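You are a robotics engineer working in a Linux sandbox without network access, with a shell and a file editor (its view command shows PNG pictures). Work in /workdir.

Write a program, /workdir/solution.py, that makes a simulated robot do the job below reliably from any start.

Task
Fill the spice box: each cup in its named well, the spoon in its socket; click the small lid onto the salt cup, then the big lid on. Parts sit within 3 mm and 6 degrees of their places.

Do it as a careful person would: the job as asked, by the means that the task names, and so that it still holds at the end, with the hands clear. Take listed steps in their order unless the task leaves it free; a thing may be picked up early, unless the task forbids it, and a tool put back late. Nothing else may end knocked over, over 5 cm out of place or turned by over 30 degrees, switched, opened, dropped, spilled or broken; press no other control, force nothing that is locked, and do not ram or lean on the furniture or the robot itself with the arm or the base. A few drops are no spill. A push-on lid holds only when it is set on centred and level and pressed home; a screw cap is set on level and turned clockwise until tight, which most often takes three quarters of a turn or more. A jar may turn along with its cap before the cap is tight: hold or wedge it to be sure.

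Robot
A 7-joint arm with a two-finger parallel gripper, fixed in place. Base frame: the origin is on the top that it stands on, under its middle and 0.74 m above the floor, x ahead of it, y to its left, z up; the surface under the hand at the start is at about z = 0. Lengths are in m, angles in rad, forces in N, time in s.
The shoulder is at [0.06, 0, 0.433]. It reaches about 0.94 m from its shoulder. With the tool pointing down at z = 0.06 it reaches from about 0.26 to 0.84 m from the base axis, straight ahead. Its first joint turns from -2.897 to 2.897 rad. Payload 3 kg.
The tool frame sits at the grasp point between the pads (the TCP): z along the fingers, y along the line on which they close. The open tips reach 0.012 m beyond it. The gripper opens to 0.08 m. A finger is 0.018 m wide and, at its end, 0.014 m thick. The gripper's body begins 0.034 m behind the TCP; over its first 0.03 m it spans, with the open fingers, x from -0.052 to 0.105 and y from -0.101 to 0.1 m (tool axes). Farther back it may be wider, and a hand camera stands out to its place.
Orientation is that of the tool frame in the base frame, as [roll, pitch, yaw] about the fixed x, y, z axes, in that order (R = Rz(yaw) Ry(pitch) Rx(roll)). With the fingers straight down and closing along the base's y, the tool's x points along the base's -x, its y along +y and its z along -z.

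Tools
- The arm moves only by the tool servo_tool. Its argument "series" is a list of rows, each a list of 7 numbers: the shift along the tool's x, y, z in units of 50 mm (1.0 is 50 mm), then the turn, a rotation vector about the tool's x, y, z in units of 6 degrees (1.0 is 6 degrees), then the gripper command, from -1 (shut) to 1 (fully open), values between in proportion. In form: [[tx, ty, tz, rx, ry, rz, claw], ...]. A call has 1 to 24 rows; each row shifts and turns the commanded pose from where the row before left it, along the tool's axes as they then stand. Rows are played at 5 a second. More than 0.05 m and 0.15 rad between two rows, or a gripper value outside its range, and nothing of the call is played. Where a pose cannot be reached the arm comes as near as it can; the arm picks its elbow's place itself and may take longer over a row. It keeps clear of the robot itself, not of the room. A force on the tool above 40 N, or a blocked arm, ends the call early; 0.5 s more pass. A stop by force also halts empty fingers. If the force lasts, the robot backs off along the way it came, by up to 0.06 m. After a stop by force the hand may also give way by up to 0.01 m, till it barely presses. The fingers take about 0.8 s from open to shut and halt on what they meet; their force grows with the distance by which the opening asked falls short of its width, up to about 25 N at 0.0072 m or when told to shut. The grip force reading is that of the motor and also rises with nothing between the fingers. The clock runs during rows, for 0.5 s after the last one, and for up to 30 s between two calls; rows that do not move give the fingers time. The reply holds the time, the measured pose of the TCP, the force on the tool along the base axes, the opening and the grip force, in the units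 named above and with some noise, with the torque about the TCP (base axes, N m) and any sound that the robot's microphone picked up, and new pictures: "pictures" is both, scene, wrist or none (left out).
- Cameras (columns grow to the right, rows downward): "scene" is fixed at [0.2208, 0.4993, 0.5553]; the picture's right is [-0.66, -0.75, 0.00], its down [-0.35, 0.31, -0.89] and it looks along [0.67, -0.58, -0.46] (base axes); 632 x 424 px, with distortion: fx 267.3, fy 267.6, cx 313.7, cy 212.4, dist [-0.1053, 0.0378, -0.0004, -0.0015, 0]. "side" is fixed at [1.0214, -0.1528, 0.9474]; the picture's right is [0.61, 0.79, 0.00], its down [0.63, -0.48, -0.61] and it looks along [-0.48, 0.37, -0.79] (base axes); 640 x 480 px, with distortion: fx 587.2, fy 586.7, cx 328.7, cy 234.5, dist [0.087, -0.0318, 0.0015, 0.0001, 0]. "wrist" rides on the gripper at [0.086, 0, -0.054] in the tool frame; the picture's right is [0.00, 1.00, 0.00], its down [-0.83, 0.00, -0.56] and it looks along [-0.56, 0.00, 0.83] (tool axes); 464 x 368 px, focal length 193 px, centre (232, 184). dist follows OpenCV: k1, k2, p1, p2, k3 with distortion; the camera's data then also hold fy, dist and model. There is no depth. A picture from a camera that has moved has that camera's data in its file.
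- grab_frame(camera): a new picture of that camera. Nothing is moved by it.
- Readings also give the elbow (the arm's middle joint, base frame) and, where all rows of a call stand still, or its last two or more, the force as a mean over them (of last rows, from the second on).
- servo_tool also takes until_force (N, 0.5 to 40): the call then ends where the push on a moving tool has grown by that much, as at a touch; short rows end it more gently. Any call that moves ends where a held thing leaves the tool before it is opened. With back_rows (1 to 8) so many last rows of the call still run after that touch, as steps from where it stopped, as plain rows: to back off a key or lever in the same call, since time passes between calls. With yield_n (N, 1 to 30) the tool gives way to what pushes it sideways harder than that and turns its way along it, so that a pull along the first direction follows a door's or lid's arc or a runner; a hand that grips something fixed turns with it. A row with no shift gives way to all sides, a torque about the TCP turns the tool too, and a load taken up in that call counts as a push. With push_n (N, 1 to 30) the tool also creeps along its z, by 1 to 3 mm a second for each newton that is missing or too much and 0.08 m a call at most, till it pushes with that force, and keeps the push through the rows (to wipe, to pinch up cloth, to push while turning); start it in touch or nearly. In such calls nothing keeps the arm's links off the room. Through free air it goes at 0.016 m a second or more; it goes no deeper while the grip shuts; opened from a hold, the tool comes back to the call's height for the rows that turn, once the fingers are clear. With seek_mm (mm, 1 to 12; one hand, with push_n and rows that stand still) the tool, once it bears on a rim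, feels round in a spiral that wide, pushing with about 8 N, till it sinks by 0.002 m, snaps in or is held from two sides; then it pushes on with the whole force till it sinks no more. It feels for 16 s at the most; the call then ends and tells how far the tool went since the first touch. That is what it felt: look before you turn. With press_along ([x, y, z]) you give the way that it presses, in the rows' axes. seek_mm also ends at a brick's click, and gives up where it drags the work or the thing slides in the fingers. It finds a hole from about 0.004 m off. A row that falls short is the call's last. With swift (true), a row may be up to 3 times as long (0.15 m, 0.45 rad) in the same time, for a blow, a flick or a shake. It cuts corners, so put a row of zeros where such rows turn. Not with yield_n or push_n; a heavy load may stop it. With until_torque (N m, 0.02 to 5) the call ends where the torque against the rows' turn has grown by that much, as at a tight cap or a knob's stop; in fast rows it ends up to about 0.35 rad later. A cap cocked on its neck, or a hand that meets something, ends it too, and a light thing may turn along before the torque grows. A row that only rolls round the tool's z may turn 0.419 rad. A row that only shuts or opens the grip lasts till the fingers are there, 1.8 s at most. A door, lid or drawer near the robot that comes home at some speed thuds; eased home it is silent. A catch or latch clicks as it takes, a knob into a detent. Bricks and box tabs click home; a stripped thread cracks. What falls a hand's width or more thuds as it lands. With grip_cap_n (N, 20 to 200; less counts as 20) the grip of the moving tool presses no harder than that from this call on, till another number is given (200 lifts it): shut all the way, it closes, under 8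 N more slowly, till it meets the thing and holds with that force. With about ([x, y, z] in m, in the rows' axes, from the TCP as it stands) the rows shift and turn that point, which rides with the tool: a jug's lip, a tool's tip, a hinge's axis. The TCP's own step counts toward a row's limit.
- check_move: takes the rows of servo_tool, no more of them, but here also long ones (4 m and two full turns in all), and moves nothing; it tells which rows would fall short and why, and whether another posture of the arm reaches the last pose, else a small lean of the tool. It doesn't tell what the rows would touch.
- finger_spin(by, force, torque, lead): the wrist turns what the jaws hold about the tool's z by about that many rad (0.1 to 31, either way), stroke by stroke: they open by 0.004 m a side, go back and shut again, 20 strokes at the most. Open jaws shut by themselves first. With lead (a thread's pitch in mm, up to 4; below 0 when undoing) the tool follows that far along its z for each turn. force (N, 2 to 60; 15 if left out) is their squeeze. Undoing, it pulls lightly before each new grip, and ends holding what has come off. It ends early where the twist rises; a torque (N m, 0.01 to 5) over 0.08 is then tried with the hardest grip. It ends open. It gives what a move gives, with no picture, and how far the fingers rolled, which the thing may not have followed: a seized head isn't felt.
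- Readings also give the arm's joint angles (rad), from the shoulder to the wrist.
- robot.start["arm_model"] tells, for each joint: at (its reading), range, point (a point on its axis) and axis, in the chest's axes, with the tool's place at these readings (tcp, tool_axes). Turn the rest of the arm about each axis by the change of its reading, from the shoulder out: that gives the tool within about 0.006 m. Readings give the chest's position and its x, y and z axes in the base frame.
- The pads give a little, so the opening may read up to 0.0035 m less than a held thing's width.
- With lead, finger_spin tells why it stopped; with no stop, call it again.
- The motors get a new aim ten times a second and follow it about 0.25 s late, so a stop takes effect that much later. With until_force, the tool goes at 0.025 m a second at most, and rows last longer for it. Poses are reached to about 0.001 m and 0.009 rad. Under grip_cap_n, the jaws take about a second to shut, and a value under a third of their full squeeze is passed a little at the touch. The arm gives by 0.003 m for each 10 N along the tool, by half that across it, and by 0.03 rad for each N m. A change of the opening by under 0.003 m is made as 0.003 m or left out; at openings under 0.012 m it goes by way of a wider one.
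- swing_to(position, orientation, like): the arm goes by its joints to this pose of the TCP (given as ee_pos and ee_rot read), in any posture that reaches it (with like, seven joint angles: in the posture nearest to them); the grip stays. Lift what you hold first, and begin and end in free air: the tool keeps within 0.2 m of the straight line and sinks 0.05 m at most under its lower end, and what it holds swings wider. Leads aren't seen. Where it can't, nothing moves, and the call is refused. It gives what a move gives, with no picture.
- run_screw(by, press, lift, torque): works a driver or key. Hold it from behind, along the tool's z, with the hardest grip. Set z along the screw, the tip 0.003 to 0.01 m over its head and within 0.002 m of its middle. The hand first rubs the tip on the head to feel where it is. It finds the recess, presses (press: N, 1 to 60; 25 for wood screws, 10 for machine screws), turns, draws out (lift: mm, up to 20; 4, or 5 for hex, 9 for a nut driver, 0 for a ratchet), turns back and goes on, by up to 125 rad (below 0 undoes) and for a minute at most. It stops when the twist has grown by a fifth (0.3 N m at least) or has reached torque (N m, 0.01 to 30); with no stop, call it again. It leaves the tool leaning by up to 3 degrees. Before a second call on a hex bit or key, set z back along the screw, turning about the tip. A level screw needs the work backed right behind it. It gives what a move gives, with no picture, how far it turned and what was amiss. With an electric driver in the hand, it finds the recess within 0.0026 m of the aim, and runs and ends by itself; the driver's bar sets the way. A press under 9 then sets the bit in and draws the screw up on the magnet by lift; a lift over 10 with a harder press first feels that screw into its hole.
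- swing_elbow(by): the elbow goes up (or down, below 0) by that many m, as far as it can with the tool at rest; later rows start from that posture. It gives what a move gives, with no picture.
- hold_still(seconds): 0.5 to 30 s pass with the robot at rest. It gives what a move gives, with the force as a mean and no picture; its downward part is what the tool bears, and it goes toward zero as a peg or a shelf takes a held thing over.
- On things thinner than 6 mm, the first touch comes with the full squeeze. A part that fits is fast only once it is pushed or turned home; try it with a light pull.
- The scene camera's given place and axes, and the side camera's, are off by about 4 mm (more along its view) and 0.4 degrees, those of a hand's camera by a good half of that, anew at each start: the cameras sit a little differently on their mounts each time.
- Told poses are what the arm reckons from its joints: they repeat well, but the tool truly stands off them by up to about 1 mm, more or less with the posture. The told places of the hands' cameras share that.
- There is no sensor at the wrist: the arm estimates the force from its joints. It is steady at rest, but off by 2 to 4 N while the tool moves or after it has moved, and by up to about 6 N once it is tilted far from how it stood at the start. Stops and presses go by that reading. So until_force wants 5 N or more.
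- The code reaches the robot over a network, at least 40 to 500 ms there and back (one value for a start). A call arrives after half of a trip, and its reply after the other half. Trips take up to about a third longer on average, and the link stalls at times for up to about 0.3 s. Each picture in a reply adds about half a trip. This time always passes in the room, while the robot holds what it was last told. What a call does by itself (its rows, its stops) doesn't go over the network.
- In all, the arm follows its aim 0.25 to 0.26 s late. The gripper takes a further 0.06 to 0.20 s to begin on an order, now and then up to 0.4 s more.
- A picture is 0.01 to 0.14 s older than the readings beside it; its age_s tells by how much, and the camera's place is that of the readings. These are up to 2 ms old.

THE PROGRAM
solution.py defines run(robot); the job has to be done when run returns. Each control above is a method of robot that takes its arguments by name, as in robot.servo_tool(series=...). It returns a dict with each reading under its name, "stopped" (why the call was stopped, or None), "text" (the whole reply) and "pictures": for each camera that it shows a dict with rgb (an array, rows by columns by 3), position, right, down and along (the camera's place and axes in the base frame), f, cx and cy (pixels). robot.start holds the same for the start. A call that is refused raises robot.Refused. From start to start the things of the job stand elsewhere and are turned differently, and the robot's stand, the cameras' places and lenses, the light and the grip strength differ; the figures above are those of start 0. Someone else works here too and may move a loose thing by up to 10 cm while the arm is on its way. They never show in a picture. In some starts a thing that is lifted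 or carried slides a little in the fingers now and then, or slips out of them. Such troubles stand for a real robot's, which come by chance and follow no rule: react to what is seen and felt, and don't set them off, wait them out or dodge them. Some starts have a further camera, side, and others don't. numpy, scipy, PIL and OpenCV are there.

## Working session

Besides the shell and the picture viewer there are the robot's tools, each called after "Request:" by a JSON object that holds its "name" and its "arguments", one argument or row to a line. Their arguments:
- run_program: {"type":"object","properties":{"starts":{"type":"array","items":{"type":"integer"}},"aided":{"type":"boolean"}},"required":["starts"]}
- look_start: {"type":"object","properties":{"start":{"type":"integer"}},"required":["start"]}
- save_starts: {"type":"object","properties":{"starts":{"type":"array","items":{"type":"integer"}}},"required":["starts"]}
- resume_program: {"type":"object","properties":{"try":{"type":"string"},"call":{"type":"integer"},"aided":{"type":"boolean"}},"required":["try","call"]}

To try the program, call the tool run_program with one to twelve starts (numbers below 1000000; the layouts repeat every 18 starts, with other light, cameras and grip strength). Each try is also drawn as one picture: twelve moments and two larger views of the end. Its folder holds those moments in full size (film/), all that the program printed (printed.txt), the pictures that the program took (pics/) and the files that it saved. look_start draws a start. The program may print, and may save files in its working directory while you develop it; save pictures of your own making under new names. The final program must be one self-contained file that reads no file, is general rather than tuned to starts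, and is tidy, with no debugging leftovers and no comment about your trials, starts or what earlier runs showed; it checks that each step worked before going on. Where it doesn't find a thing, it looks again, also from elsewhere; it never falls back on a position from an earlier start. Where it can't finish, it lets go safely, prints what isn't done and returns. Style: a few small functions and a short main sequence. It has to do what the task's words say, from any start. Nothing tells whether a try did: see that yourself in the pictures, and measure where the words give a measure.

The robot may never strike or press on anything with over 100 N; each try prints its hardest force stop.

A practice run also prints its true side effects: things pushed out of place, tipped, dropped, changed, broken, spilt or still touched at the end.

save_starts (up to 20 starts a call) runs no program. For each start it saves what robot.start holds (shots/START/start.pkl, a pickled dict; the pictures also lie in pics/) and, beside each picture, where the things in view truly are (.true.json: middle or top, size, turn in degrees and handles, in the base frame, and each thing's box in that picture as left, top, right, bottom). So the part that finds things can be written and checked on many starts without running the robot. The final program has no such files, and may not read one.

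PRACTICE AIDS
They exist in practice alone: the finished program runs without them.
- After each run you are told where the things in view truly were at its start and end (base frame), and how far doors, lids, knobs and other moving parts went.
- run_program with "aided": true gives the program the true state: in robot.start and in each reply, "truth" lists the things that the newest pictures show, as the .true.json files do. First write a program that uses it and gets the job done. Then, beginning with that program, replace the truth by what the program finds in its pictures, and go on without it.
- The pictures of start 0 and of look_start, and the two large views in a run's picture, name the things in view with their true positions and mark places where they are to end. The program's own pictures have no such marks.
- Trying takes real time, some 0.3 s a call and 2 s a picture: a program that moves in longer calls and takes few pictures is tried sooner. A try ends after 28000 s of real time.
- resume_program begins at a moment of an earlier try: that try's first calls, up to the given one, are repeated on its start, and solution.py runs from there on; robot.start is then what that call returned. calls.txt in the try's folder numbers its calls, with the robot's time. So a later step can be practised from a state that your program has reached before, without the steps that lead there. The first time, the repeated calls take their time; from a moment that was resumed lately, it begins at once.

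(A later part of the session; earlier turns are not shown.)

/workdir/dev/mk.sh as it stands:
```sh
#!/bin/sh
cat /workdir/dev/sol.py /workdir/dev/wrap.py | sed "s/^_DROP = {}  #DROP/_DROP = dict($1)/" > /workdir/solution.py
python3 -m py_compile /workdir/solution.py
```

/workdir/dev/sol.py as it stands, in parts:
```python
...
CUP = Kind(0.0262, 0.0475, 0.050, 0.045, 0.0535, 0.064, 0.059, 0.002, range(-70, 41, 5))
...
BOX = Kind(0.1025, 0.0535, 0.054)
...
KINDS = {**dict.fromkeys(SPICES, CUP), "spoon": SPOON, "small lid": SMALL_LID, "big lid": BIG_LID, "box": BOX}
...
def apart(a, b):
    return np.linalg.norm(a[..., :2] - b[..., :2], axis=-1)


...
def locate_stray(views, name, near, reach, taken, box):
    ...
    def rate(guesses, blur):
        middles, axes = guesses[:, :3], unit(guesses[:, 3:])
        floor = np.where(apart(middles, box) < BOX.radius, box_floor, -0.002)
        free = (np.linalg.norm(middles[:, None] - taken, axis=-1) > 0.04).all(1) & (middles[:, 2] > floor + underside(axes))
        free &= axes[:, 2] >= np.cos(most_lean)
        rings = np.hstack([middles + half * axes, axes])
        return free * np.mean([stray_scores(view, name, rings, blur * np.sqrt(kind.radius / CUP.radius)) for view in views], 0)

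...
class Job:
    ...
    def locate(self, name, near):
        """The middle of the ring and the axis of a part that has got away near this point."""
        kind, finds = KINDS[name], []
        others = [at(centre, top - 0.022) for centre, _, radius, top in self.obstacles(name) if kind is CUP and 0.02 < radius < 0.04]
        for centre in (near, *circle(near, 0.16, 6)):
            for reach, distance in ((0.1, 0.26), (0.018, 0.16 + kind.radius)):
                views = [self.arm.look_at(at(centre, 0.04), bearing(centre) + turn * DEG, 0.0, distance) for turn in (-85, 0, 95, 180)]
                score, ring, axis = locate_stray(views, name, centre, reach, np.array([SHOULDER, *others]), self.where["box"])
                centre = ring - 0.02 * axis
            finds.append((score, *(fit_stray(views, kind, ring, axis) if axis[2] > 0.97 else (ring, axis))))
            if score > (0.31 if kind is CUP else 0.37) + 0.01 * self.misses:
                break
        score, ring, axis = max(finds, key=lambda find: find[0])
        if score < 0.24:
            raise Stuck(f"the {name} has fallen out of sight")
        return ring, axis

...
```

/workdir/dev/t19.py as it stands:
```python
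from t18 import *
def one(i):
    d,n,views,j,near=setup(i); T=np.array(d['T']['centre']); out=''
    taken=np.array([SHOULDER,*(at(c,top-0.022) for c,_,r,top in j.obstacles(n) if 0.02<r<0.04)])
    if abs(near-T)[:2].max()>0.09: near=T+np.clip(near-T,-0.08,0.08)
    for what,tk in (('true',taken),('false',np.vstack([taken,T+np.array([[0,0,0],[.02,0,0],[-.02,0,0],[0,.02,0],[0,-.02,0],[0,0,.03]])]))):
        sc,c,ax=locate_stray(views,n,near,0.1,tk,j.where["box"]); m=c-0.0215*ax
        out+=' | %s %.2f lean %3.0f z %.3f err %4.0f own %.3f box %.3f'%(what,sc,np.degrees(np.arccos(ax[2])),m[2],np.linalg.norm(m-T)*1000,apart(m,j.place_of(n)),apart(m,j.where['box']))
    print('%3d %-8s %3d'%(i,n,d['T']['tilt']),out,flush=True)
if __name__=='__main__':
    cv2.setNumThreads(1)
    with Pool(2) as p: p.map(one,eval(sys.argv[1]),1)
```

```bash
cd /workdir; for s in 2 4 8 10 13 17; do echo "=== $s"; sed -n '/PART big lid/,$p' runs/027_start$s/dbg.txt | grep -vE "box ok|fullbox|resync|STRAIGHT" | cut -c1-130 | head -32; done
```

```text
=== 2
 412.5 PART big lid [0.7427 0.468  0.02  ] err [-1.3  1. ] sup 1.00
 422.1   pick ok [0.7427 0.468  0.0467] h+176 t-35 r0.828 off [ -0.6   0.  -26.2] q [ 0.3  1.3  0.3  1.1 -1.   0.2 -2.4]
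 422.1   FORCED drop at row 12 of 24
 453.5   stray 0.34 big lid [0.654  0.3938 0.052 ] err [-0.  1.  1.] lean 16 true 17
 485.9   stray 0.34 big lid [0.6539 0.3942 0.0523] err [-0.  2.  1.] lean 16 true 17
 518.2   stray 0.08 big lid [0.6995 0.3896 0.1005] err [45. -2. 49.] lean 22 true 17
 550.6   stray 0.17 big lid [0.6649 0.3955 0.0507] err [ 9.  3. -0.] lean 20 true 17
 582.5   stray 0.10 big lid [0.6561 0.4403 0.1183] err [-1. 49. 67.] lean 36 true 17
 615.2   stray 0.23 big lid [0.6526 0.3948 0.0564] err [-2.  2.  5.] lean 11 true 17
 648.2   stray 0.09 big lid [0.6485 0.4179 0.0732] err [-6. 25. 22.] lean 15 true 17
 680.5   stray 0.34 big lid [0.6539 0.3941 0.0522] err [-0.  2.  1.] lean 16 true 17
 712.2   stray 0.12 big lid [0.534  0.3139 0.0568] err [-121.  -79.    6.] lean 1 true 17
 745.0   stray 0.18 big lid [0.5326 0.3062 0.0551] err [-122.  -87.    4.] lean 1 true 17
 777.8   stray 0.16 big lid [0.5331 0.3039 0.0542] err [-122.  -89.    3.] lean 0 true 17
 809.5   stray 0.17 big lid [0.5321 0.3056 0.0541] err [-123.  -87.    3.] lean 0 true 17
 842.0   stray 0.08 big lid [0.6238 0.3098 0.0914] err [-32. -84.  40.] lean 15 true 17
 874.0   stray 0.10 big lid [0.6272 0.311  0.1429] err [-27. -84.  91.] lean 37 true 17
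 874.0   STRAY big lid [0.6539 0.3942 0.0523] err [-0.  2.  1.] lean 16 true 17
 874.0   ASIDE [0.6582 0.3973 0.0756] h+181 t-15 r0.718 -> [0.7427 0.468  0.044 ] h+181 t-35 r0.828
 888.5   pick ok [0.6582 0.3973 0.0756] h+181 t-15 r0.718 off [  6.4   0.  -21.9] q [ 0.3  0.9  0.3  1.6 -0.6  0.4 -2.8]
 896.5   SETDOWN [0.7427 0.468  0.044 ] h+181 t-35 r0.828
 896.5   RESCUED big lid False
 922.9   stray 0.34 big lid [0.7425 0.4723 0.0217] err [-0.  1.  2.] lean 1 true 0
 955.0   stray 0.34 big lid [0.7423 0.4725 0.022 ] err [-1.  2.  2.] lean 0 true 0
 986.5   stray 0.08 big lid [0.8081 0.4378 0.1003] err [ 66. -36.  79.] lean 39 true 0
1019.2   stray 0.09 big lid [0.7817 0.452  0.068 ] err [ 39. -21.  48.] lean 30 true 0
1051.9   stray 0.09 big lid [0.7222 0.5118 0.0751] err [-20.  43.  54.] lean 37 true 0
1084.2   stray 0.32 big lid [0.7422 0.4726 0.0216] err [-1.  2.  2.] lean 0 true 0
1116.2   stray 0.09 big lid [0.7332 0.4907 0.0447] err [-10.  19.  25.] lean 3 true 0
1149.2   stray 0.33 big lid [0.742  0.4724 0.0219] err [-1.  1.  2.] lean 0 true 0
1181.2   stray 0.10 big lid [0.554  0.3893 0.1137] err [-189.  -83.   93.] lean 25 true 0
1213.4   stray 0.09 big lid [0.5454 0.3924 0.1044] err [-199.  -78.   84.] lean 27 true 0
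=== 4
 451.4 PART big lid [0.3004 0.5808 0.02  ] err [-0.6 -0.2] sup 1.00
 459.4   pick ok [0.3004 0.5808 0.043 ] h+16 t+0 r0.629 off [ -0.7   0.  -23.2] q [ 1.7  0.9 -0.5  1.8  0.7  0.6 -0.7]
 459.4   FORCED drop at row 5 of 13
 482.5   stray 0.37 big lid [0.2899 0.4676 0.0506] err [-1.  2.  2.] lean 15 true 16
 512.0   stray 0.37 big lid [0.2902 0.4674 0.0511] err [-1.  1.  3.] lean 15 true 16
 512.0   STRAY big lid [0.2902 0.4674 0.0511] err [-1.  1.  3.] lean 15 true 16
 512.0   ASIDE [0.2913 0.4721 0.0745] h+11 t-10 r0.526 -> [0.3004 0.5808 0.044 ] h+17 t+5 r0.629
 530.0   pick ok [0.2913 0.4721 0.0745] h+11 t-10 r0.526 off [ -6.1   0.  -21.6] q [ 1.9  0.8 -0.7  2.1  0.7  0.7 -0.7]
 536.9   SETDOWN [0.3004 0.5808 0.044 ] h+17 t+5 r0.629
 536.9   RESCUED big lid False
 555.1   stray 0.37 big lid [0.3003 0.5828 0.0231] err [-1.  2.  3.] lean 0 true 0
 585.4   stray 0.37 big lid [0.3004 0.5827 0.023 ] err [-1.  2.  3.] lean 1 true 0
 615.2   stray 0.08 big lid [0.3693 0.5603 0.0894] err [ 69. -20.  69.] lean 15 true 0
 644.7   stray 0.09 big lid [0.3409 0.5567 0.0881] err [ 41. -23.  68.] lean 19 true 0
 673.9   stray 0.13 big lid [0.3058 0.5989 0.0397] err [ 4. 18. 20.] lean 7 true 0
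 703.0   stray 0.37 big lid [0.3004 0.5828 0.0231] err [-1.  2.  3.] lean 1 true 0
 731.5   stray 0.14 big lid [0.2962 0.5974 0.0349] err [-4. 17. 15.] lean 8 true 0
 760.7   stray 0.37 big lid [0.3002 0.583  0.0231] err [-1.  2.  3.] lean 1 true 0
 789.2   stray 0.08 big lid [0.2457 0.5574 0.0852] err [-55. -24.  65.] lean 6 true 0
 819.4   stray 0.10 big lid [0.2588 0.5717 0.0833] err [-45.  -8.  62.] lean 40 true 0
 847.9   stray 0.12 big lid [0.2251 0.3673 0.1131] err [ -75. -215.   93.] lean 27 true 0
 876.7   stray 0.13 big lid [0.2236 0.3456 0.1196] err [ -76. -238.   99.] lean 37 true 0
 905.7   stray 0.10 big lid [0.3466 0.5132 0.1132] err [ 48. -69.  92.] lean 40 true 0
 934.7   stray 0.10 big lid [0.3315 0.546  0.0884] err [ 31. -34.  68.] lean 12 true 0
 934.7   STRAY big lid [0.3003 0.5822 0.0192] err [-1.  1. -1.] lean 1 true 0
 934.7   RESCUED big lid False
 947.9   drawn r 0.633
 955.9 PART big lid [0.3002 0.582  0.0192] err [-0.8  1. ] sup 1.00
 963.3   pick ok [0.3002 0.582  0.0422] h+16 t+0 r0.630 off [ -0.7   0.  -23.7] q [ 1.6  0.9 -0.4  1.8  0.5  0.6 -0.6]
 969.7   heard snap
 971.0     poke ok [ 0.4 -0.1 -0.3]
 972.9   seat ok [0.2438 0.2904 0.087 ] h+15 t+0 r0.344
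=== 8
 319.7 PART big lid [0.7291 0.3243 0.02  ] err [-0.9  0.3] sup 1.00
 328.1   pick ok [0.7291 0.3243 0.043 ] h+16 t+0 r0.744 off [  0.2   0.  -22.8] q [ 0.4  1.1  0.1  1.2 -0.1  0.8 -0.2]
 328.1   FORCED drop at row 10 of 12
 353.8   stray 0.35 big lid [0.5699 0.1474 0.0707] err [-1.  1.  3.] lean 9 true 10
 384.7   stray 0.34 big lid [0.57   0.1476 0.0707] err [-1.  1.  3.] lean 9 true 10
 415.7   stray 0.07 big lid [0.8057 0.06   0.0729] err [236. -88.   4.] lean 29 true 10
 447.4   stray 0.07 big lid [0.8005 0.0815 0.0986] err [228. -64.  30.] lean 31 true 10
 477.0   stray 0.07 big lid [0.6221 0.3549 0.0945] err [ 49. 210.  26.] lean 40 true 10
 508.1   stray 0.06 big lid [0.6494 0.3541 0.1311] err [ 79. 205.  62.] lean 40 true 10
 538.8   stray 0.07 big lid [0.4503 0.3704 0.0933] err [-123.  225.   24.] lean 40 true 10
 569.1   stray 0.07 big lid [0.4746 0.3244 0.0838] err [-95. 175.  15.] lean 40 true 10
 600.4   stray 0.08 big lid [0.325  0.2138 0.0849] err [-248.   69.   16.] lean 40 true 10
 631.7   stray 0.08 big lid [0.3173 0.1625 0.1032] err [-252.   14.   34.] lean 38 true 10
 663.4   stray 0.12 big lid [ 0.4223 -0.0503  0.1035] err [-147. -199.   35.] lean 40 true 10
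 694.2   stray 0.12 big lid [ 0.407  -0.0703  0.0795] err [-162. -219.   11.] lean 40 true 10
 724.2   stray 0.09 big lid [ 0.749  -0.0769  0.0793] err [ 180. -226.   10.] lean 40 true 10
 754.5   stray 0.10 big lid [ 0.7683 -0.0766  0.0698] err [ 196. -222.    1.] lean 33 true 10
 754.5   STRAY big lid [0.57   0.1472 0.0676] err [-1.  1. -0.] lean 9 true 10
 754.5   ASIDE [0.5722 0.1493 0.0913] h+24 t-5 r0.534 -> [0.7291 0.3243 0.044 ] h+19 t+0 r0.744
 770.5   pick ok [0.5722 0.1493 0.0913] h+24 t-5 r0.534 off [ -1.8   0.  -23.3] q [ 0.7  0.6 -0.3  2.2  0.3  0.5 -0.6]
 778.9   SETDOWN [0.7291 0.3243 0.044 ] h+19 t+0 r0.744
 778.9   RESCUED big lid False
 799.2   stray 0.36 big lid [0.7271 0.3262 0.0233] err [0. 0. 3.] lean 0 true 0
 829.6   stray 0.36 big lid [0.7272 0.3264 0.0228] err [0. 0. 3.] lean 0 true 0
 860.0   stray 0.09 big lid [0.8096 0.3005 0.0811] err [ 84. -28.  60.] lean 39 true 0
 890.2   stray 0.08 big lid [0.8078 0.3081 0.0856] err [ 82. -20.  65.] lean 37 true 0
 919.6   stray 0.11 big lid [0.7092 0.3589 0.0968] err [-19.  35.  76.] lean 40 true 0
 949.8   stray 0.35 big lid [0.7271 0.3265 0.0229] err [0. 1. 3.] lean 0 true 0
 979.6   stray 0.12 big lid [0.7241 0.342  0.0374] err [-3. 16. 17.] lean 1 true 0
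1010.3   stray 0.35 big lid [0.7274 0.3266 0.0228] err [0. 1. 3.] lean 1 true 0
1040.8   stray 0.10 big lid [0.5558 0.2391 0.077 ] err [-171.  -89.   56.] lean 37 true 0
1072.9   stray 0.11 big lid [0.5617 0.2163 0.0601] err [-165. -110.   40.] lean 3 true 0
=== 10
 375.0 PART big lid [0.7935 0.3102 0.02  ] err [-1.5  0.2] sup 1.00
 384.6   pick ok [0.7935 0.3102 0.0446] h+3 t+15 r0.796 off [  0.4   0.  -25.2] q [ 0.5  1.2 -0.2  1.1  0.3  0.6 -0.2]
 384.6   FORCED drop at row 10 of 13
 413.2   stray 0.21 big lid [0.6055 0.1733 0.07  ] err [-2.  1.  5.] lean 9 true 16
 447.0   stray 0.24 big lid [0.605  0.1728 0.0704] err [-2.  0.  5.] lean 9 true 16
 480.8   stray 0.13 big lid [0.6196 0.1732 0.0722] err [11.  1.  7.] lean 9 true 16
 514.2   stray 0.23 big lid [0.6059 0.1736 0.0722] err [-2.  1.  7.] lean 10 true 16
 548.0   stray 0.20 big lid [0.6093 0.1775 0.0652] err [2. 5. 0.] lean 6 true 16
 583.2   stray 0.24 big lid [0.6054 0.1736 0.0717] err [-2.  1.  7.] lean 10 true 16
 616.5   stray 0.10 big lid [0.6099 0.1765 0.0619] err [ 2.  3. -3.] lean 4 true 16
 652.1   stray 0.24 big lid [0.6052 0.1741 0.0721] err [-2.  1.  7.] lean 10 true 16
 685.8   stray 0.10 big lid [0.4881 0.1373 0.1232] err [-121.  -38.   57.] lean 40 true 16
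 720.1   stray 0.14 big lid [0.52   0.132  0.1219] err [-89. -43.  56.] lean 40 true 16
 754.9   stray 0.12 big lid [ 0.4275 -0.0406  0.1036] err [-178. -215.   38.] lean 40 true 16
 788.5   stray 0.12 big lid [ 0.4044 -0.0677  0.0847] err [-202. -243.   19.] lean 40 true 16
 821.4   stray 0.10 big lid [0.5823 0.0892 0.1236] err [-28. -85.  58.] lean 38 true 16
 854.4   stray 0.12 big lid [0.5643 0.1048 0.1021] err [-45. -70.  37.] lean 27 true 16
 854.4   STRAY big lid [0.6083 0.1749 0.0635] err [ 1.  2. -2.] lean 10 true 16
 854.4   ASIDE [0.611  0.1767 0.0872] h+17 t+5 r0.579 -> [0.7935 0.3102 0.044 ] h+2 t+15 r0.796
 873.8   pick ok [0.611  0.1767 0.0872] h+17 t+5 r0.579 off [ -2.7   0.  -22.5] q [ 0.9  0.7 -0.5  2.1  0.8  0.5 -0.9]
 884.4   SETDOWN [0.7935 0.3102 0.044 ] h+2 t+15 r0.796
 884.4   RESCUED big lid False
 905.9   stray 0.37 big lid [0.7938 0.3122 0.0233] err [-1.  2.  3.] lean 0 true 0
 938.9   stray 0.37 big lid [0.7937 0.3121 0.0231] err [-1.  2.  3.] lean 0 true 0
 972.1   stray 0.09 big lid [0.8577 0.2782 0.0767] err [ 64. -33.  56.] lean 37 true 0
1005.3   stray 0.09 big lid [0.8256 0.2952 0.0809] err [ 32. -17.  60.] lean 40 true 0
1038.2   stray 0.10 big lid [0.7914 0.3622 0.0826] err [-5. 54. 62.] lean 40 true 0
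1072.1   stray 0.35 big lid [0.7934 0.3127 0.0235] err [-2.  3.  3.] lean 1 true 0
1106.0   stray 0.13 big lid [0.7804 0.3288 0.0388] err [-15.  19.  19.] lean 6 true 0
1139.9   stray 0.36 big lid [0.7938 0.3124 0.0231] err [-1.  2.  3.] lean 1 true 0
1173.1   stray 0.11 big lid [0.5937 0.2052 0.0974] err [-201. -107.   77.] lean 25 true 0
1206.7   stray 0.12 big lid [0.5642 0.1963 0.1265] err [-233. -112.  106.] lean 40 true 0
=== 13
 410.1 PART big lid [0.0593 0.2927 0.02  ] err [-0.7 -0.3] sup 1.00
 419.5   pick ok [0.0593 0.2927 0.043 ] h+168 t+0 r0.293 off [ -2.    0.  -24.4] q [ 1.5  0.4 -0.1  2.8 -0.7 -0.1 -2.4]
 419.5   FORCED drop at row 13 of 24
 449.9   stray 0.37 big lid [0.1587 0.3549 0.0505] err [-0. -2.  1.] lean 14 true 16
 481.5   stray 0.37 big lid [0.1586 0.3554 0.0508] err [-0. -1.  2.] lean 15 true 16
 481.5   STRAY big lid [0.1586 0.3554 0.0508] err [-0. -1.  2.] lean 15 true 16
 481.5   ASIDE [0.1539 0.3567 0.0742] h+90 t-5 r0.369 -> [0.0593 0.346  0.044 ] h+15 t+10 r0.346
 496.8   pick ok [0.1539 0.3567 0.0742] h+90 t-5 r0.369 off [ -5.6   0.  -22.7] q [ 1.8  0.4 -0.3  2.7  0.5  0.1 -1.8]
 505.4   SETDOWN [0.0593 0.346  0.044 ] h+15 t+10 r0.346
 505.4   RESCUED big lid False
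 530.0   stray 0.37 big lid [0.0578 0.345  0.0231] err [-0. -1.  3.] lean 0 true 0
 561.7   stray 0.37 big lid [0.0576 0.3452 0.0229] err [-0. -1.  3.] lean 0 true 0
 561.7   STRAY big lid [0.058  0.3452 0.0188] err [-0. -1. -1.] lean 0 true 0
 561.7   RESCUED big lid False
 575.7   drawn r 0.349
 584.7 PART big lid [0.0584 0.3453 0.0188] err [ 0.4 -0.7] sup 1.00
 593.5   pick ok [0.0584 0.3453 0.0418] h+13 t+0 r0.345 off [ -1.1   0.  -21.6] q [ 1.6  0.4  0.1  2.8  0.5 -0.1 -0.6]
 600.4   heard snap
 601.9     poke ok [-0.2  0.2 -1.6]
 604.6   seat ok [0.3313 0.303  0.087 ] h+16 t+0 r0.407
 607.3   in_place ok sup 1.00 [0.331, 0.304, 0.068] 0
=== 17
 318.2 PART big lid [ 0.4227 -0.7348  0.02  ] err [-1.3 -0.8] sup 0.90
 326.9   pick ok [ 0.4227 -0.7348  0.0462] h+164 t-30 r0.819 off [  0.8   0.  -26.5] q [-1.3  1.3  0.2  1.1 -0.9  0.4 -2.3]
 326.9   FORCED drop at row 16 of 24
 355.7   stray 0.17 big lid [ 0.3131 -0.6041  0.0534] err [ 1. -5. -3.] lean 5 true 20
 386.6   stray 0.16 big lid [ 0.3148 -0.6031  0.0534] err [ 3. -4. -3.] lean 2 true 20
 417.6   stray 0.07 big lid [ 0.3609 -0.6078  0.1015] err [ 49. -10.  45.] lean 22 true 20
 448.3   stray 0.10 big lid [ 0.341  -0.5992  0.1162] err [31.  1. 60.] lean 32 true 20
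 478.3   stray 0.09 big lid [ 0.2897 -0.4775  0.1113] err [-23. 123.  55.] lean 27 true 20
 509.3   stray 0.11 big lid [ 0.2614 -0.492   0.1238] err [-53. 108.  67.] lean 38 true 20
 539.9   stray 0.11 big lid [ 0.2879 -0.5196  0.1157] err [-22.  81.  59.] lean 38 true 20
 570.4   stray 0.11 big lid [ 0.2782 -0.5225  0.0904] err [-33.  78.  34.] lean 16 true 20
 602.3   stray 0.09 big lid [ 0.1527 -0.5383  0.087 ] err [-161.   62.   30.] lean 39 true 20
 633.3   stray 0.09 big lid [ 0.1446 -0.538   0.0856] err [-169.   63.   29.] lean 40 true 20
 663.9   stray 0.11 big lid [ 0.3124 -0.6127  0.062 ] err [ -0. -13.   6.] lean 13 true 20
 695.5   stray 0.17 big lid [ 0.3151 -0.603   0.0539] err [ 3. -4. -2.] lean 4 true 20
 725.8   stray 0.15 big lid [ 0.3164 -0.6131  0.0736] err [  6. -15.  17.] lean 27 true 20
 756.0   stray 0.16 big lid [ 0.3151 -0.6027  0.0538] err [ 3. -4. -2.] lean 2 true 20
 756.0   STUCK the big lid has fallen out of sight
 785.8   stray 0.17 big lid [ 0.3165 -0.6017  0.0531] err [ 4. -3. -3.] lean 5 true 20
 815.7   stray 0.17 big lid [ 0.3186 -0.6004  0.0544] err [ 6. -2. -2.] lean 14 true 20
 845.1   stray 0.07 big lid [ 0.5344 -0.5219  0.0787] err [224.  79.  22.] lean 40 true 20
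 875.9   stray 0.07 big lid [ 0.4906 -0.5489  0.0848] err [176.  49.  28.] lean 37 true 20
 906.1   stray 0.09 big lid [ 0.2901 -0.4776  0.1132] err [-23. 123.  57.] lean 27 true 20
 936.4   stray 0.11 big lid [ 0.2942 -0.5106  0.1164] err [-17.  91.  60.] lean 38 true 20
 967.8   stray 0.11 big lid [ 0.2858 -0.5195  0.1166] err [-25.  81.  60.] lean 37 true 20
 998.5   stray 0.11 big lid [ 0.2928 -0.525   0.1229] err [-18.  76.  66.] lean 40 true 20
1029.5   stray 0.09 big lid [ 0.153  -0.5357  0.0819] err [-160.   65.   25.] lean 39 true 20
1061.2   stray 0.08 big lid [ 0.1445 -0.5377  0.0869] err [-169.   63.   30.] lean 40 true 20
1092.3   stray 0.11 big lid [ 0.3185 -0.6109  0.06  ] err [  5. -11.   4.] lean 22 true 20
1122.6   stray 0.18 big lid [ 0.315  -0.604   0.0536] err [ 3. -5. -2.] lean 1 true 20
1152.5   stray 0.14 big lid [ 0.3173 -0.6137  0.0735] err [  7. -16.  17.] lean 28 true 20
1183.3   stray 0.17 big lid [ 0.3149 -0.6029  0.0539] err [ 3. -4. -2.] lean 3 true 20
```

```bash
cd /workdir/dev; python3 - <<'EOF'
s=open('sol.py').read()
def rep(a,b):
    global s
    assert s.count(a)==1,(s.count(a),a)
    s=s.replace(a,b)
rep("np.where(apart(middles, box) < BOX.radius, box_floor, -0.002)","np.where(apart(middles, box) < BOX.radius - 0.8 * kind.radius, box_floor, -0.002)")
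rep("(0.31 if kind is CUP else 0.37) + 0.01","0.31 + 0.01")
open('sol.py','w').write(s)
s=open('t19.py').read()
s=s.replace("if 0.02<r<0.04)","if KINDS[n] is CUP and 0.02<r<0.04)").replace("m=c-0.0215*ax","m=c-(0.0215 if KINDS[n] is CUP else 0)*ax")
open('t19.py','w').write(s)
EOF
python3 t16.py | awk '$2>=26' | awk '$4<2 || ($4>=14 && $4<16)'
```

```text
165 26 1 0 small lid [0.359, 0.329, 0.02] 11 z 0.231 box 0.185
166 26 1 1 small lid [0.359, 0.329, 0.02] 11 z 0.165 box 0.185
167 26 16 0 small lid [0.502, 0.083, 0.017] 13 z 0.231 box 0.147
168 26 16 1 small lid [0.502, 0.083, 0.017] 13 z 0.165 box 0.147
171 26 6 0 small lid [0.493, 0.115, 0.015] 180 z 0.231 box 0.176
172 26 6 1 small lid [0.493, 0.115, 0.015] 180 z 0.165 box 0.176
173 26 9 0 small lid [0.551, 0.09, 0.011] 180 z 0.231 box 0.153
174 26 9 1 small lid [0.551, 0.09, 0.011] 180 z 0.165 box 0.153
175 27 10 0 big lid [0.608, 0.173, 0.069] 16 z 0.231 box 0.061
176 27 10 1 big lid [0.608, 0.173, 0.069] 16 z 0.237 box 0.061
177 27 10 14 big lid [0.795, 0.31, 0.024] 0 z 0.231 box 0.292
178 27 10 15 big lid [0.795, 0.31, 0.024] 0 z 0.237 box 0.292
179 27 13 0 big lid [0.158, 0.357, 0.053] 16 z 0.231 box 0.181
180 27 13 1 big lid [0.158, 0.357, 0.053] 16 z 0.237 box 0.181
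183 27 17 0 big lid [0.312, -0.599, 0.06] 20 z 0.231 box 0.098
184 27 17 1 big lid [0.312, -0.599, 0.06] 20 z 0.237 box 0.098
185 27 2 0 big lid [0.655, 0.393, 0.055] 17 z 0.231 box 0.154
186 27 2 1 big lid [0.655, 0.393, 0.055] 17 z 0.237 box 0.154
187 27 2 14 big lid [0.743, 0.471, 0.024] 0 z 0.231 box 0.271
188 27 2 15 big lid [0.743, 0.471, 0.024] 0 z 0.237 box 0.271
189 27 4 0 big lid [0.291, 0.467, 0.052] 16 z 0.231 box 0.183
190 27 4 1 big lid [0.291, 0.467, 0.052] 16 z 0.237 box 0.183
193 27 8 0 big lid [0.571, 0.147, 0.072] 10 z 0.231 box 0.011
194 27 8 1 big lid [0.571, 0.147, 0.072] 10 z 0.237 box 0.011
195 27 8 14 big lid [0.727, 0.326, 0.024] 0 z 0.231 box 0.248
196 27 8 15 big lid [0.727, 0.326, 0.024] 0 z 0.237 box 0.248
```

```bash
cd /workdir/dev; export OMP_NUM_THREADS=1 OPENBLAS_NUM_THREADS=1; time python3 t19.py "[165,167,171,173,175,177,179,183,185,189,193,53,133,11]"; ./mk.sh ""
```

```text
167 small lid  13  | true 0.45 lean  10 z 0.016 err    1 own 0.148 box 0.148 | false 0.22 lean  40 z 0.072 err  134 own 0.080 box 0.080
165 small lid  11  | true 0.44 lean  11 z 0.020 err    0 own 0.185 box 0.185 | false 0.17 lean  40 z 0.053 err   91 own 0.116 box 0.116
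173 small lid 180  | true 0.25 lean   4 z 0.023 err   12 own 0.152 box 0.152 | false 0.24 lean   5 z 0.051 err  156 own 0.004 box 0.004
171 small lid 180  | true 0.25 lean   2 z 0.026 err   11 own 0.176 box 0.176 | false 0.25 lean   7 z 0.052 err  176 own 0.005 box 0.005
177 big lid    0  | true 0.37 lean   0 z 0.023 err    3 own 0.293 box 0.293 | false 0.12 lean  35 z 0.103 err   79 own 0.292 box 0.292
175 big lid   16  | true 0.35 lean  15 z 0.067 err    2 own 0.061 box 0.061 | false 0.16 lean  37 z 0.100 err   67 own 0.038 box 0.038
179 big lid   16  | true 0.37 lean  14 z 0.050 err    3 own 0.180 box 0.180 | false 0.14 lean   4 z 0.021 err   32 own 0.177 box 0.177
183 big lid   20  | true 0.34 lean  19 z 0.058 err    3 own 0.096 box 0.096 | false 0.12 lean  38 z 0.094 err   63 own 0.076 box 0.076
185 big lid   17  | true 0.34 lean  16 z 0.052 err    3 own 0.154 box 0.154 | false 0.13 lean   5 z 0.023 err   32 own 0.151 box 0.151
189 big lid   16  | true 0.37 lean  15 z 0.051 err    2 own 0.183 box 0.183 | false 0.13 lean  34 z 0.073 err   72 own 0.119 box 0.119
193 big lid   10  | true 0.35 lean   9 z 0.070 err    2 own 0.010 box 0.010 | false 0.15 lean  39 z 0.077 err   77 own 0.067 box 0.067
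 53 salt      90  | true 0.28 lean  86 z 0.027 err   15 own 0.142 box 0.142 | false 0.26 lean  71 z 0.037 err  172 own 0.062 box 0.062
133 salt       0  | true 0.36 lean   7 z 0.029 err    1 own 0.000 box 0.000 | false 0.24 lean   1 z 0.026 err   64 own 0.064 box 0.064
 11 salt      25  | true 0.34 lean  24 z 0.033 err    2 own 0.289 box 0.289 | false 0.31 lean  41 z 0.038 err  227 own 0.071 box 0.071
real	1m32.909s
user	2m27.137s
sys	0m21.253s
```

Request:
{"name": "run_program", "arguments": {
  "starts": [100,101,102,103,104,105,106,107,108,109,110,111],
  "aided": true
}}

```text
start 100: the program ran to its end; ended at 323 s after 171 calls; force stops 0; side effects: none; picture: runs/028_start100/film.png
truly, at the start (base frame, m): spice box middle [0.557, 0.141, 0.027], turned 46.0 degrees; salt cup middle [0.334, -0.179, 0.026], turned 45.0 degrees; turmeric cup middle [0.387, 0.009, 0.026], turned 45.0 degrees; mustard cup middle [0.274, -0.239, 0.026], turned 45.0 degrees; lentils cup middle [0.327, -0.051, 0.026], turned 45.0 degrees; fennel cup middle [0.207, -0.171, 0.026], turned 45.0 degrees; chilli cup middle [0.267, -0.111, 0.026], turned 45.0 degrees; cumin cup middle [0.395, -0.119, 0.026], turned 45.0 degrees; spice spoon middle [0.456, 0.011, 0.032], turned 45.0 degrees; small lid middle [0.456, -0.06, 0.015], turned 45.0 degrees; big lid middle [0.795, 0.31, 0.024], turned 26.0 degrees
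truly, at the end (base frame, m): spice box middle [0.557, 0.141, 0.027], turned 46.0 degrees; salt cup middle [0.557, 0.142, 0.028], turned 96.0 degrees; turmeric cup middle [0.603, 0.19, 0.028], turned 65.0 degrees; mustard cup middle [0.538, 0.205, 0.028], turned 115.0 degrees; lentils cup middle [0.491, 0.158, 0.028], turned 73.0 degrees; fennel cup middle [0.51, 0.092, 0.028], turned 93.0 degrees; chilli cup middle [0.576, 0.077, 0.028], turned 121.0 degrees; cumin cup middle [0.622, 0.126, 0.028], turned 70.0 degrees; spice spoon middle [0.495, 0.2, 0.034], turned 46.0 degrees; small lid middle [0.557, 0.142, 0.053], turned 71.0 degrees; big lid middle [0.557, 0.141, 0.068], turned 32.0 degrees; blue tray middle [0.339, -0.106, 0.014], turned 45.0 degrees

start 101: the program ran to its end; ended at 363 s after 188 calls; force stops 0; side effects: none; picture: runs/028_start101/film.png
truly, at the start (base frame, m): spice box middle [0.523, 0.313, 0.027], turned 49.0 degrees; salt cup middle [0.334, -0.037, 0.026], turned 45.0 degrees; turmeric cup middle [0.387, 0.151, 0.026], turned 45.0 degrees; mustard cup middle [0.274, -0.098, 0.026], turned 45.0 degrees; lentils cup middle [0.327, 0.091, 0.026], turned 45.0 degrees; fennel cup middle [0.206, -0.03, 0.026], turned 45.0 degrees; chilli cup middle [0.267, 0.03, 0.026], turned 45.0 degrees; cumin cup middle [0.395, 0.023, 0.026], turned 45.0 degrees; spice spoon middle [0.456, 0.152, 0.032], turned 45.0 degrees; small lid middle [0.456, 0.081, 0.015], turned 45.0 degrees; big lid middle [0.734, 0.476, 0.024], turned 46.0 degrees; blue tray middle [0.339, 0.035, 0.014], turned 45.0 degrees
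truly, at the end (base frame, m): spice box middle [0.523, 0.313, 0.027], turned 49.0 degrees; salt cup middle [0.523, 0.313, 0.028], turned 85.0 degrees; turmeric cup middle [0.567, 0.363, 0.028], turned 55.0 degrees; mustard cup middle [0.501, 0.376, 0.028], turned 50.0 degrees; lentils cup middle [0.457, 0.326, 0.028], turned 65.0 degrees; fennel cup middle [0.478, 0.262, 0.028], turned -75.0 degrees; chilli cup middle [0.545, 0.249, 0.028], turned 130.0 degrees; cumin cup middle [0.589, 0.3, 0.028], turned 70.0 degrees; spice spoon middle [0.458, 0.37, 0.034], turned 48.0 degrees; small lid middle [0.523, 0.313, 0.053], turned 65.0 degrees; big lid middle [0.523, 0.313, 0.068], turned -104.0 degrees; blue tray middle [0.339, 0.035, 0.014], turned 45.0 degrees

start 102: the program ran to its end; ended at 410 s after 199 calls; force stops 0; side effects: none; picture: runs/028_start102/film.png
truly, at the start (base frame, m): spice box middle [0.316, 0.278, 0.027], turned -159.0 degrees; salt cup middle [0.724, 0.356, 0.026], turned 174.0 degrees; turmeric cup middle [0.545, 0.277, 0.026], turned 174.0 degrees; mustard cup middle [0.808, 0.347, 0.026], turned 174.0 degrees; lentils cup middle [0.629, 0.269, 0.026], turned 174.0 degrees; fennel cup middle [0.799, 0.252, 0.026], turned 174.0 degrees; chilli cup middle [0.714, 0.26, 0.026], turned 174.0 degrees; cumin cup middle [0.639, 0.364, 0.026], turned 174.0 degrees; spice spoon middle [0.5, 0.33, 0.032], turned 174.0 degrees; small lid middle [0.555, 0.375, 0.015], turned 174.0 degrees; big lid middle [0.023, 0.31, 0.024], turned 173.0 degrees; blue tray middle [0.664, 0.313, 0.014], turned 174.0 degrees
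truly, at the end (base frame, m): spice box middle [0.316, 0.279, 0.027], turned -159.0 degrees; salt cup middle [0.317, 0.278, 0.028], turned -167.0 degrees; turmeric cup middle [0.255, 0.255, 0.028], turned -154.0 degrees; mustard cup middle [0.306, 0.213, 0.028], turned 59.0 degrees; lentils cup middle [0.368, 0.237, 0.028], turned -176.0 degrees; fennel cup middle [0.378, 0.304, 0.028], turned -161.0 degrees; chilli cup middle [0.326, 0.345, 0.028], turned -152.0 degrees; cumin cup middle [0.265, 0.321, 0.028], turned -160.0 degrees; spice spoon middle [0.347, 0.199, 0.034], turned -159.0 degrees; small lid middle [0.317, 0.278, 0.053], turned -176.0 degrees; big lid middle [0.316, 0.279, 0.068], turned -1.0 degrees; blue tray middle [0.664, 0.313, 0.014], turned 174.0 degrees

start 103: the program ran to its end; ended at 369 s after 195 calls; force stops 0; side effects: none; picture: runs/028_start103/film.png
truly, at the start (base frame, m): spice box middle [0.334, 0.306, 0.027], turned -176.0 degrees; salt cup middle [0.72, 0.372, 0.026], turned -175.0 degrees; turmeric cup middle [0.559, 0.262, 0.026], turned -175.0 degrees; mustard cup middle [0.804, 0.38, 0.026], turned -175.0 degrees; lentils cup middle [0.644, 0.269, 0.026], turned -175.0 degrees; fennel cup middle [0.813, 0.285, 0.026], turned -175.0 degrees; chilli cup middle [0.728, 0.277, 0.026], turned -175.0 degrees; cumin cup middle [0.635, 0.365, 0.026], turned -175.0 degrees; spice spoon middle [0.505, 0.305, 0.032], turned -175.0 degrees; small lid middle [0.55, 0.359, 0.015], turned -175.0 degrees; big lid middle [0.06, 0.293, 0.024], turned 173.0 degrees; blue tray middle [0.669, 0.32, 0.014], turned -175.0 degrees
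truly, at the end (base frame, m): spice box middle [0.333, 0.306, 0.027], turned -176.0 degrees; salt cup middle [0.332, 0.306, 0.028], turned -155.0 degrees; turmeric cup middle [0.266, 0.302, 0.028], turned 102.0 degrees; mustard cup middle [0.303, 0.245, 0.028], turned 46.0 degrees; lentils cup middle [0.37, 0.25, 0.028], turned -160.0 degrees; fennel cup middle [0.4, 0.311, 0.028], turned -180.0 degrees; chilli cup middle [0.363, 0.365, 0.028], turned -145.0 degrees; cumin cup middle [0.296, 0.362, 0.028], turned -155.0 degrees; spice spoon middle [0.339, 0.22, 0.034], turned -175.0 degrees; small lid middle [0.332, 0.306, 0.053], turned -165.0 degrees; big lid middle [0.333, 0.306, 0.068], turned -17.0 degrees; blue tray middle [0.669, 0.32, 0.014], turned -175.0 degrees

start 104: the program ran to its end; ended at 477 s after 220 calls; force stops 0; side effects: none; picture: runs/028_start104/film.png
truly, at the start (base frame, m): spice box middle [0.558, -0.258, 0.027], turned -3.0 degrees; salt cup middle [0.183, -0.306, 0.026], turned -3.0 degrees; turmeric cup middle [0.358, -0.22, 0.026], turned -3.0 degrees; mustard cup middle [0.098, -0.301, 0.026], turned -3.0 degrees; lentils cup middle [0.273, -0.215, 0.026], turned -3.0 degrees; fennel cup middle [0.103, -0.206, 0.026], turned -3.0 degrees; chilli cup middle [0.188, -0.21, 0.026], turned -3.0 degrees; cumin cup middle [0.267, -0.311, 0.026], turned -3.0 degrees; spice spoon middle [0.405, -0.271, 0.032], turned -3.0 degrees; small lid middle [0.352, -0.318, 0.015], turned -3.0 degrees; big lid middle [0.852, -0.262, 0.024], turned 6.0 degrees; blue tray middle [0.24, -0.261, 0.014], turned -3.0 degrees
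truly, at the end (base frame, m): spice box middle [0.558, -0.257, 0.027], turned -3.0 degrees; salt cup middle [0.559, -0.257, 0.028], turned 37.0 degrees; turmeric cup middle [0.626, -0.261, 0.028], turned 7.0 degrees; mustard cup middle [0.596, -0.201, 0.028], turned 56.0 degrees; lentils cup middle [0.528, -0.197, 0.028], turned 17.0 degrees; fennel cup middle [0.491, -0.253, 0.028], turned 46.0 degrees; chilli cup middle [0.522, -0.313, 0.028], turned 52.0 degrees; cumin cup middle [0.589, -0.317, 0.028], turned 11.0 degrees; spice spoon middle [0.563, -0.171, 0.034], turned -3.0 degrees; small lid middle [0.559, -0.257, 0.053], turned 17.0 degrees; big lid middle [0.558, -0.257, 0.068], turned -163.0 degrees; blue tray middle [0.24, -0.261, 0.014], turned -3.0 degrees

start 105: the program ran to its end; ended at 352 s after 175 calls; force stops 0; side effects: none; picture: runs/028_start105/film.png
truly, at the start (base frame, m): spice box middle [0.26, 0.492, 0.027], turned 91.0 degrees; salt cup middle [0.363, 0.11, 0.026], turned 90.0 degrees; turmeric cup middle [0.267, 0.28, 0.026], turned 90.0 degrees; mustard cup middle [0.363, 0.025, 0.026], turned 90.0 degrees; lentils cup middle [0.267, 0.195, 0.026], turned 90.0 degrees; fennel cup middle [0.267, 0.025, 0.026], turned 90.0 degrees; chilli cup middle [0.267, 0.11, 0.026], turned 90.0 degrees; cumin cup middle [0.363, 0.195, 0.026], turned 90.0 degrees; spice spoon middle [0.315, 0.33, 0.032], turned 90.0 degrees; small lid middle [0.365, 0.28, 0.015], turned 90.0 degrees; big lid middle [0.289, 0.76, 0.024], turned 106.0 degrees; blue tray middle [0.315, 0.165, 0.014], turned 90.0 degrees
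truly, at the end (base frame, m): spice box middle [0.26, 0.491, 0.027], turned 91.0 degrees; salt cup middle [0.259, 0.491, 0.028], turned 139.0 degrees; turmeric cup middle [0.259, 0.559, 0.028], turned 104.0 degrees; mustard cup middle [0.201, 0.524, 0.028], turned 159.0 degrees; lentils cup middle [0.202, 0.457, 0.028], turned 105.0 degrees; fennel cup middle [0.26, 0.424, 0.028], turned 96.0 degrees; chilli cup middle [0.318, 0.458, 0.028], turned 169.0 degrees; cumin cup middle [0.318, 0.525, 0.028], turned 134.0 degrees; spice spoon middle [0.174, 0.49, 0.034], turned 91.0 degrees; small lid middle [0.259, 0.491, 0.053], turned 114.0 degrees; big lid middle [0.26, 0.491, 0.068], turned 100.0 degrees; blue tray middle [0.315, 0.165, 0.014], turned 90.0 degrees

start 106: the program ran to its end; ended at 512 s after 233 calls; force stops 0; side effects: none; picture: runs/028_start106/film.png
truly, at the start (base frame, m): spice box middle [0.544, 0.225, 0.027], turned 38.0 degrees; salt cup middle [0.324, -0.12, 0.026], turned 47.0 degrees; turmeric cup middle [0.371, 0.07, 0.026], turned 47.0 degrees; mustard cup middle [0.266, -0.182, 0.026], turned 47.0 degrees; lentils cup middle [0.312, 0.008, 0.026], turned 47.0 degrees; fennel cup middle [0.196, -0.116, 0.026], turned 47.0 degrees; chilli cup middle [0.254, -0.054, 0.026], turned 47.0 degrees; cumin cup middle [0.382, -0.058, 0.026], turned 47.0 degrees; spice spoon middle [0.44, 0.074, 0.032], turned 47.0 degrees; small lid middle [0.442, 0.003, 0.015], turned 47.0 degrees; big lid middle [0.753, 0.406, 0.024], turned 43.0 degrees; blue tray middle [0.327, -0.047, 0.014], turned 47.0 degrees
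truly, at the end (base frame, m): spice box middle [0.543, 0.225, 0.027], turned 38.0 degrees; salt cup middle [0.543, 0.224, 0.028], turned 96.0 degrees; turmeric cup middle [0.596, 0.265, 0.028], turned 61.0 degrees; mustard cup middle [0.534, 0.29, 0.028], turned 121.0 degrees; lentils cup middle [0.48, 0.251, 0.028], turned 74.0 degrees; fennel cup middle [0.489, 0.184, 0.028], turned 91.0 degrees; chilli cup middle [0.552, 0.158, 0.028], turned 110.0 degrees; cumin cup middle [0.605, 0.199, 0.028], turned 76.0 degrees; spice spoon middle [0.49, 0.292, 0.034], turned 38.0 degrees; small lid middle [0.543, 0.224, 0.053], turned 71.0 degrees; big lid middle [0.543, 0.225, 0.068], turned 38.0 degrees; blue tray middle [0.327, -0.047, 0.014], turned 47.0 degrees

start 107: the program ran to its end; ended at 326 s after 175 calls; force stops 0; side effects: none; picture: runs/028_start107/film.png
truly, at the start (base frame, m): spice box middle [0.257, -0.519, 0.027], turned -40.0 degrees; salt cup middle [-0.073, -0.299, 0.026], turned -45.0 degrees; turmeric cup middle [0.115, -0.351, 0.026], turned -45.0 degrees; mustard cup middle [-0.133, -0.239, 0.026], turned -45.0 degrees; lentils cup middle [0.055, -0.291, 0.026], turned -45.0 degrees; fennel cup middle [-0.065, -0.171, 0.026], turned -45.0 degrees; chilli cup middle [-0.005, -0.231, 0.026], turned -45.0 degrees; cumin cup middle [-0.013, -0.359, 0.026], turned -45.0 degrees; spice spoon middle [0.117, -0.421, 0.032], turned -45.0 degrees; small lid middle [0.046, -0.421, 0.015], turned -45.0 degrees; big lid middle [0.424, -0.734, 0.024], turned -32.0 degrees; blue tray middle [0.0, -0.304, 0.014], turned -45.0 degrees
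truly, at the end (base frame, m): spice box middle [0.257, -0.518, 0.027], turned -40.0 degrees; salt cup middle [0.258, -0.518, 0.028], turned -1.0 degrees; turmeric cup middle [0.309, -0.56, 0.028], turned -31.0 degrees; mustard cup middle [0.32, -0.494, 0.028], turned 20.0 degrees; lentils cup middle [0.269, -0.452, 0.028], turned -20.0 degrees; fennel cup middle [0.206, -0.475, 0.028], turned 9.0 degrees; chilli cup middle [0.194, -0.541, 0.028], turned -98.0 degrees; cumin cup middle [0.246, -0.584, 0.028], turned -15.0 degrees; spice spoon middle [0.313, -0.452, 0.034], turned -39.0 degrees; small lid middle [0.258, -0.518, 0.053], turned -21.0 degrees; big lid middle [0.257, -0.518, 0.068], turned 178.0 degrees; blue tray middle [0.0, -0.304, 0.014], turned -45.0 degrees

start 108: the program ran to its end; ended at 535 s after 260 calls; force stops 0; side effects: none; picture: runs/028_start108/film.png
truly, at the start (base frame, m): spice box middle [0.553, 0.28, 0.027], turned 46.0 degrees; salt cup middle [0.37, -0.073, 0.026], turned 45.0 degrees; turmeric cup middle [0.422, 0.115, 0.026], turned 45.0 degrees; mustard cup middle [0.31, -0.133, 0.026], turned 45.0 degrees; lentils cup middle [0.362, 0.055, 0.026], turned 45.0 degrees; fennel cup middle [0.242, -0.065, 0.026], turned 45.0 degrees; chilli cup middle [0.302, -0.005, 0.026], turned 45.0 degrees; cumin cup middle [0.43, -0.013, 0.026], turned 45.0 degrees; spice spoon middle [0.491, 0.117, 0.032], turned 45.0 degrees; small lid middle [0.491, 0.046, 0.015], turned 45.0 degrees; big lid middle [0.813, 0.408, 0.024], turned 33.0 degrees
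truly, at the end (base frame, m): spice box middle [0.552, 0.278, 0.027], turned 45.0 degrees; salt cup middle [0.551, 0.278, 0.028], turned 89.0 degrees; turmeric cup middle [0.599, 0.325, 0.028], turned 60.0 degrees; mustard cup middle [0.534, 0.343, 0.028], turned 115.0 degrees; lentils cup middle [0.486, 0.295, 0.028], turned 67.0 degrees; fennel cup middle [0.504, 0.23, 0.028], turned 110.0 degrees; chilli cup middle [0.57, 0.214, 0.028], turned 68.0 degrees; cumin cup middle [0.616, 0.261, 0.028], turned 94.0 degrees; spice spoon middle [0.491, 0.339, 0.034], turned 44.0 degrees; small lid middle [0.551, 0.278, 0.053], turned 70.0 degrees; big lid middle [0.552, 0.278, 0.068], turned -126.0 degrees; blue tray middle [0.376, -0.001, 0.014], turned 45.0 degrees

start 109: the program ran to its end; ended at 376 s after 182 calls; force stops 0; side effects: none; picture: runs/028_start109/film.png
truly, at the start (base frame, m): spice box middle [0.28, 0.496, 0.027], turned 80.0 degrees; salt cup middle [0.363, 0.11, 0.026], turned 90.0 degrees; turmeric cup middle [0.267, 0.28, 0.026], turned 90.0 degrees; mustard cup middle [0.363, 0.025, 0.026], turned 90.0 degrees; lentils cup middle [0.267, 0.195, 0.026], turned 90.0 degrees; fennel cup middle [0.267, 0.025, 0.026], turned 90.0 degrees; chilli cup middle [0.267, 0.11, 0.026], turned 90.0 degrees; cumin cup middle [0.363, 0.195, 0.026], turned 90.0 degrees; spice spoon middle [0.315, 0.33, 0.032], turned 90.0 degrees; small lid middle [0.365, 0.28, 0.015], turned 90.0 degrees; big lid middle [0.276, 0.784, 0.024], turned 92.0 degrees; blue tray middle [0.315, 0.165, 0.014], turned 90.0 degrees
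truly, at the end (base frame, m): spice box middle [0.28, 0.496, 0.027], turned 81.0 degrees; salt cup middle [0.281, 0.496, 0.028], turned 135.0 degrees; turmeric cup middle [0.291, 0.562, 0.028], turned 105.0 degrees; mustard cup middle [0.229, 0.538, 0.028], turned 160.0 degrees; lentils cup middle [0.218, 0.471, 0.028], turned 95.0 degrees; fennel cup middle [0.27, 0.429, 0.028], turned 159.0 degrees; chilli cup middle [0.332, 0.452, 0.028], turned 160.0 degrees; cumin cup middle [0.343, 0.519, 0.028], turned 56.0 degrees; spice spoon middle [0.195, 0.51, 0.034], turned 81.0 degrees; small lid middle [0.281, 0.496, 0.053], turned 114.0 degrees; big lid middle [0.28, 0.496, 0.068], turned 97.0 degrees; blue tray middle [0.315, 0.165, 0.014], turned 90.0 degrees

start 110: the program ran to its end; ended at 639 s after 286 calls; force stops 0; side effects: none; picture: runs/028_start110/film.png
truly, at the start (base frame, m): spice box middle [0.531, 0.302, 0.027], turned 56.0 degrees; salt cup middle [0.334, -0.037, 0.026], turned 45.0 degrees; turmeric cup middle [0.387, 0.151, 0.026], turned 45.0 degrees; mustard cup middle [0.274, -0.098, 0.026], turned 45.0 degrees; lentils cup middle [0.327, 0.091, 0.026], turned 45.0 degrees; fennel cup middle [0.206, -0.03, 0.026], turned 45.0 degrees; chilli cup middle [0.267, 0.03, 0.026], turned 45.0 degrees; cumin cup middle [0.395, 0.023, 0.026], turned 45.0 degrees; spice spoon middle [0.456, 0.152, 0.032], turned 45.0 degrees; small lid middle [0.456, 0.081, 0.015], turned 45.0 degrees; big lid middle [0.744, 0.467, 0.024], turned 52.0 degrees
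truly, at the end (base frame, m): spice box middle [0.529, 0.302, 0.027], turned 56.0 degrees; salt cup middle [0.528, 0.301, 0.028], turned 84.0 degrees; turmeric cup middle [0.567, 0.357, 0.028], turned 57.0 degrees; mustard cup middle [0.5, 0.362, 0.028], turned 55.0 degrees; lentils cup middle [0.462, 0.306, 0.028], turned 65.0 degrees; fennel cup middle [0.491, 0.246, 0.028], turned -75.0 degrees; chilli cup middle [0.558, 0.241, 0.028], turned 140.0 degrees; cumin cup middle [0.595, 0.296, 0.028], turned 65.0 degrees; spice spoon middle [0.457, 0.35, 0.034], turned 55.0 degrees; small lid middle [0.528, 0.301, 0.053], turned 65.0 degrees; big lid middle [0.529, 0.302, 0.068], turned -108.0 degrees; blue tray middle [0.339, 0.035, 0.014], turned 45.0 degrees

start 111: the program ran to its end; ended at 556 s after 272 calls; force stops 0; side effects: none; picture: runs/028_start111/film.png
truly, at the start (base frame, m): spice box middle [0.35, 0.04, 0.027], turned 140.0 degrees; salt cup middle [0.705, -0.188, 0.026], turned 131.0 degrees; turmeric cup middle [0.521, -0.124, 0.026], turned 131.0 degrees; mustard cup middle [0.761, -0.252, 0.026], turned 131.0 degrees; lentils cup middle [0.577, -0.188, 0.026], turned 131.0 degrees; fennel cup middle [0.689, -0.316, 0.026], turned 131.0 degrees; chilli cup middle [0.633, -0.252, 0.026], turned 131.0 degrees; cumin cup middle [0.649, -0.125, 0.026], turned 131.0 degrees; spice spoon middle [0.524, -0.055, 0.032], turned 131.0 degrees; small lid middle [0.594, -0.059, 0.015], turned 131.0 degrees; big lid middle [0.165, 0.271, 0.024], turned 123.0 degrees; blue tray middle [0.632, -0.179, 0.014], turned 131.0 degrees
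truly, at the end (base frame, m): spice box middle [0.348, 0.037, 0.027], turned 144.0 degrees; salt cup middle [0.349, 0.037, 0.028], turned 158.0 degrees; turmeric cup middle [0.293, 0.077, 0.028], turned 169.0 degrees; mustard cup middle [0.288, 0.009, 0.028], turned 86.0 degrees; lentils cup middle [0.342, -0.03, 0.028], turned 152.0 degrees; fennel cup middle [0.403, -0.003, 0.028], turned 158.0 degrees; chilli cup middle [0.409, 0.064, 0.028], turned 170.0 degrees; cumin cup middle [0.355, 0.104, 0.028], turned 166.0 degrees; spice spoon middle [0.298, -0.033, 0.034], turned 143.0 degrees; small lid middle [0.349, 0.037, 0.053], turned 150.0 degrees; big lid middle [0.348, 0.037, 0.068], turned -13.0 degrees; blue tray middle [0.633, -0.179, 0.014], turned 131.0 degrees
```

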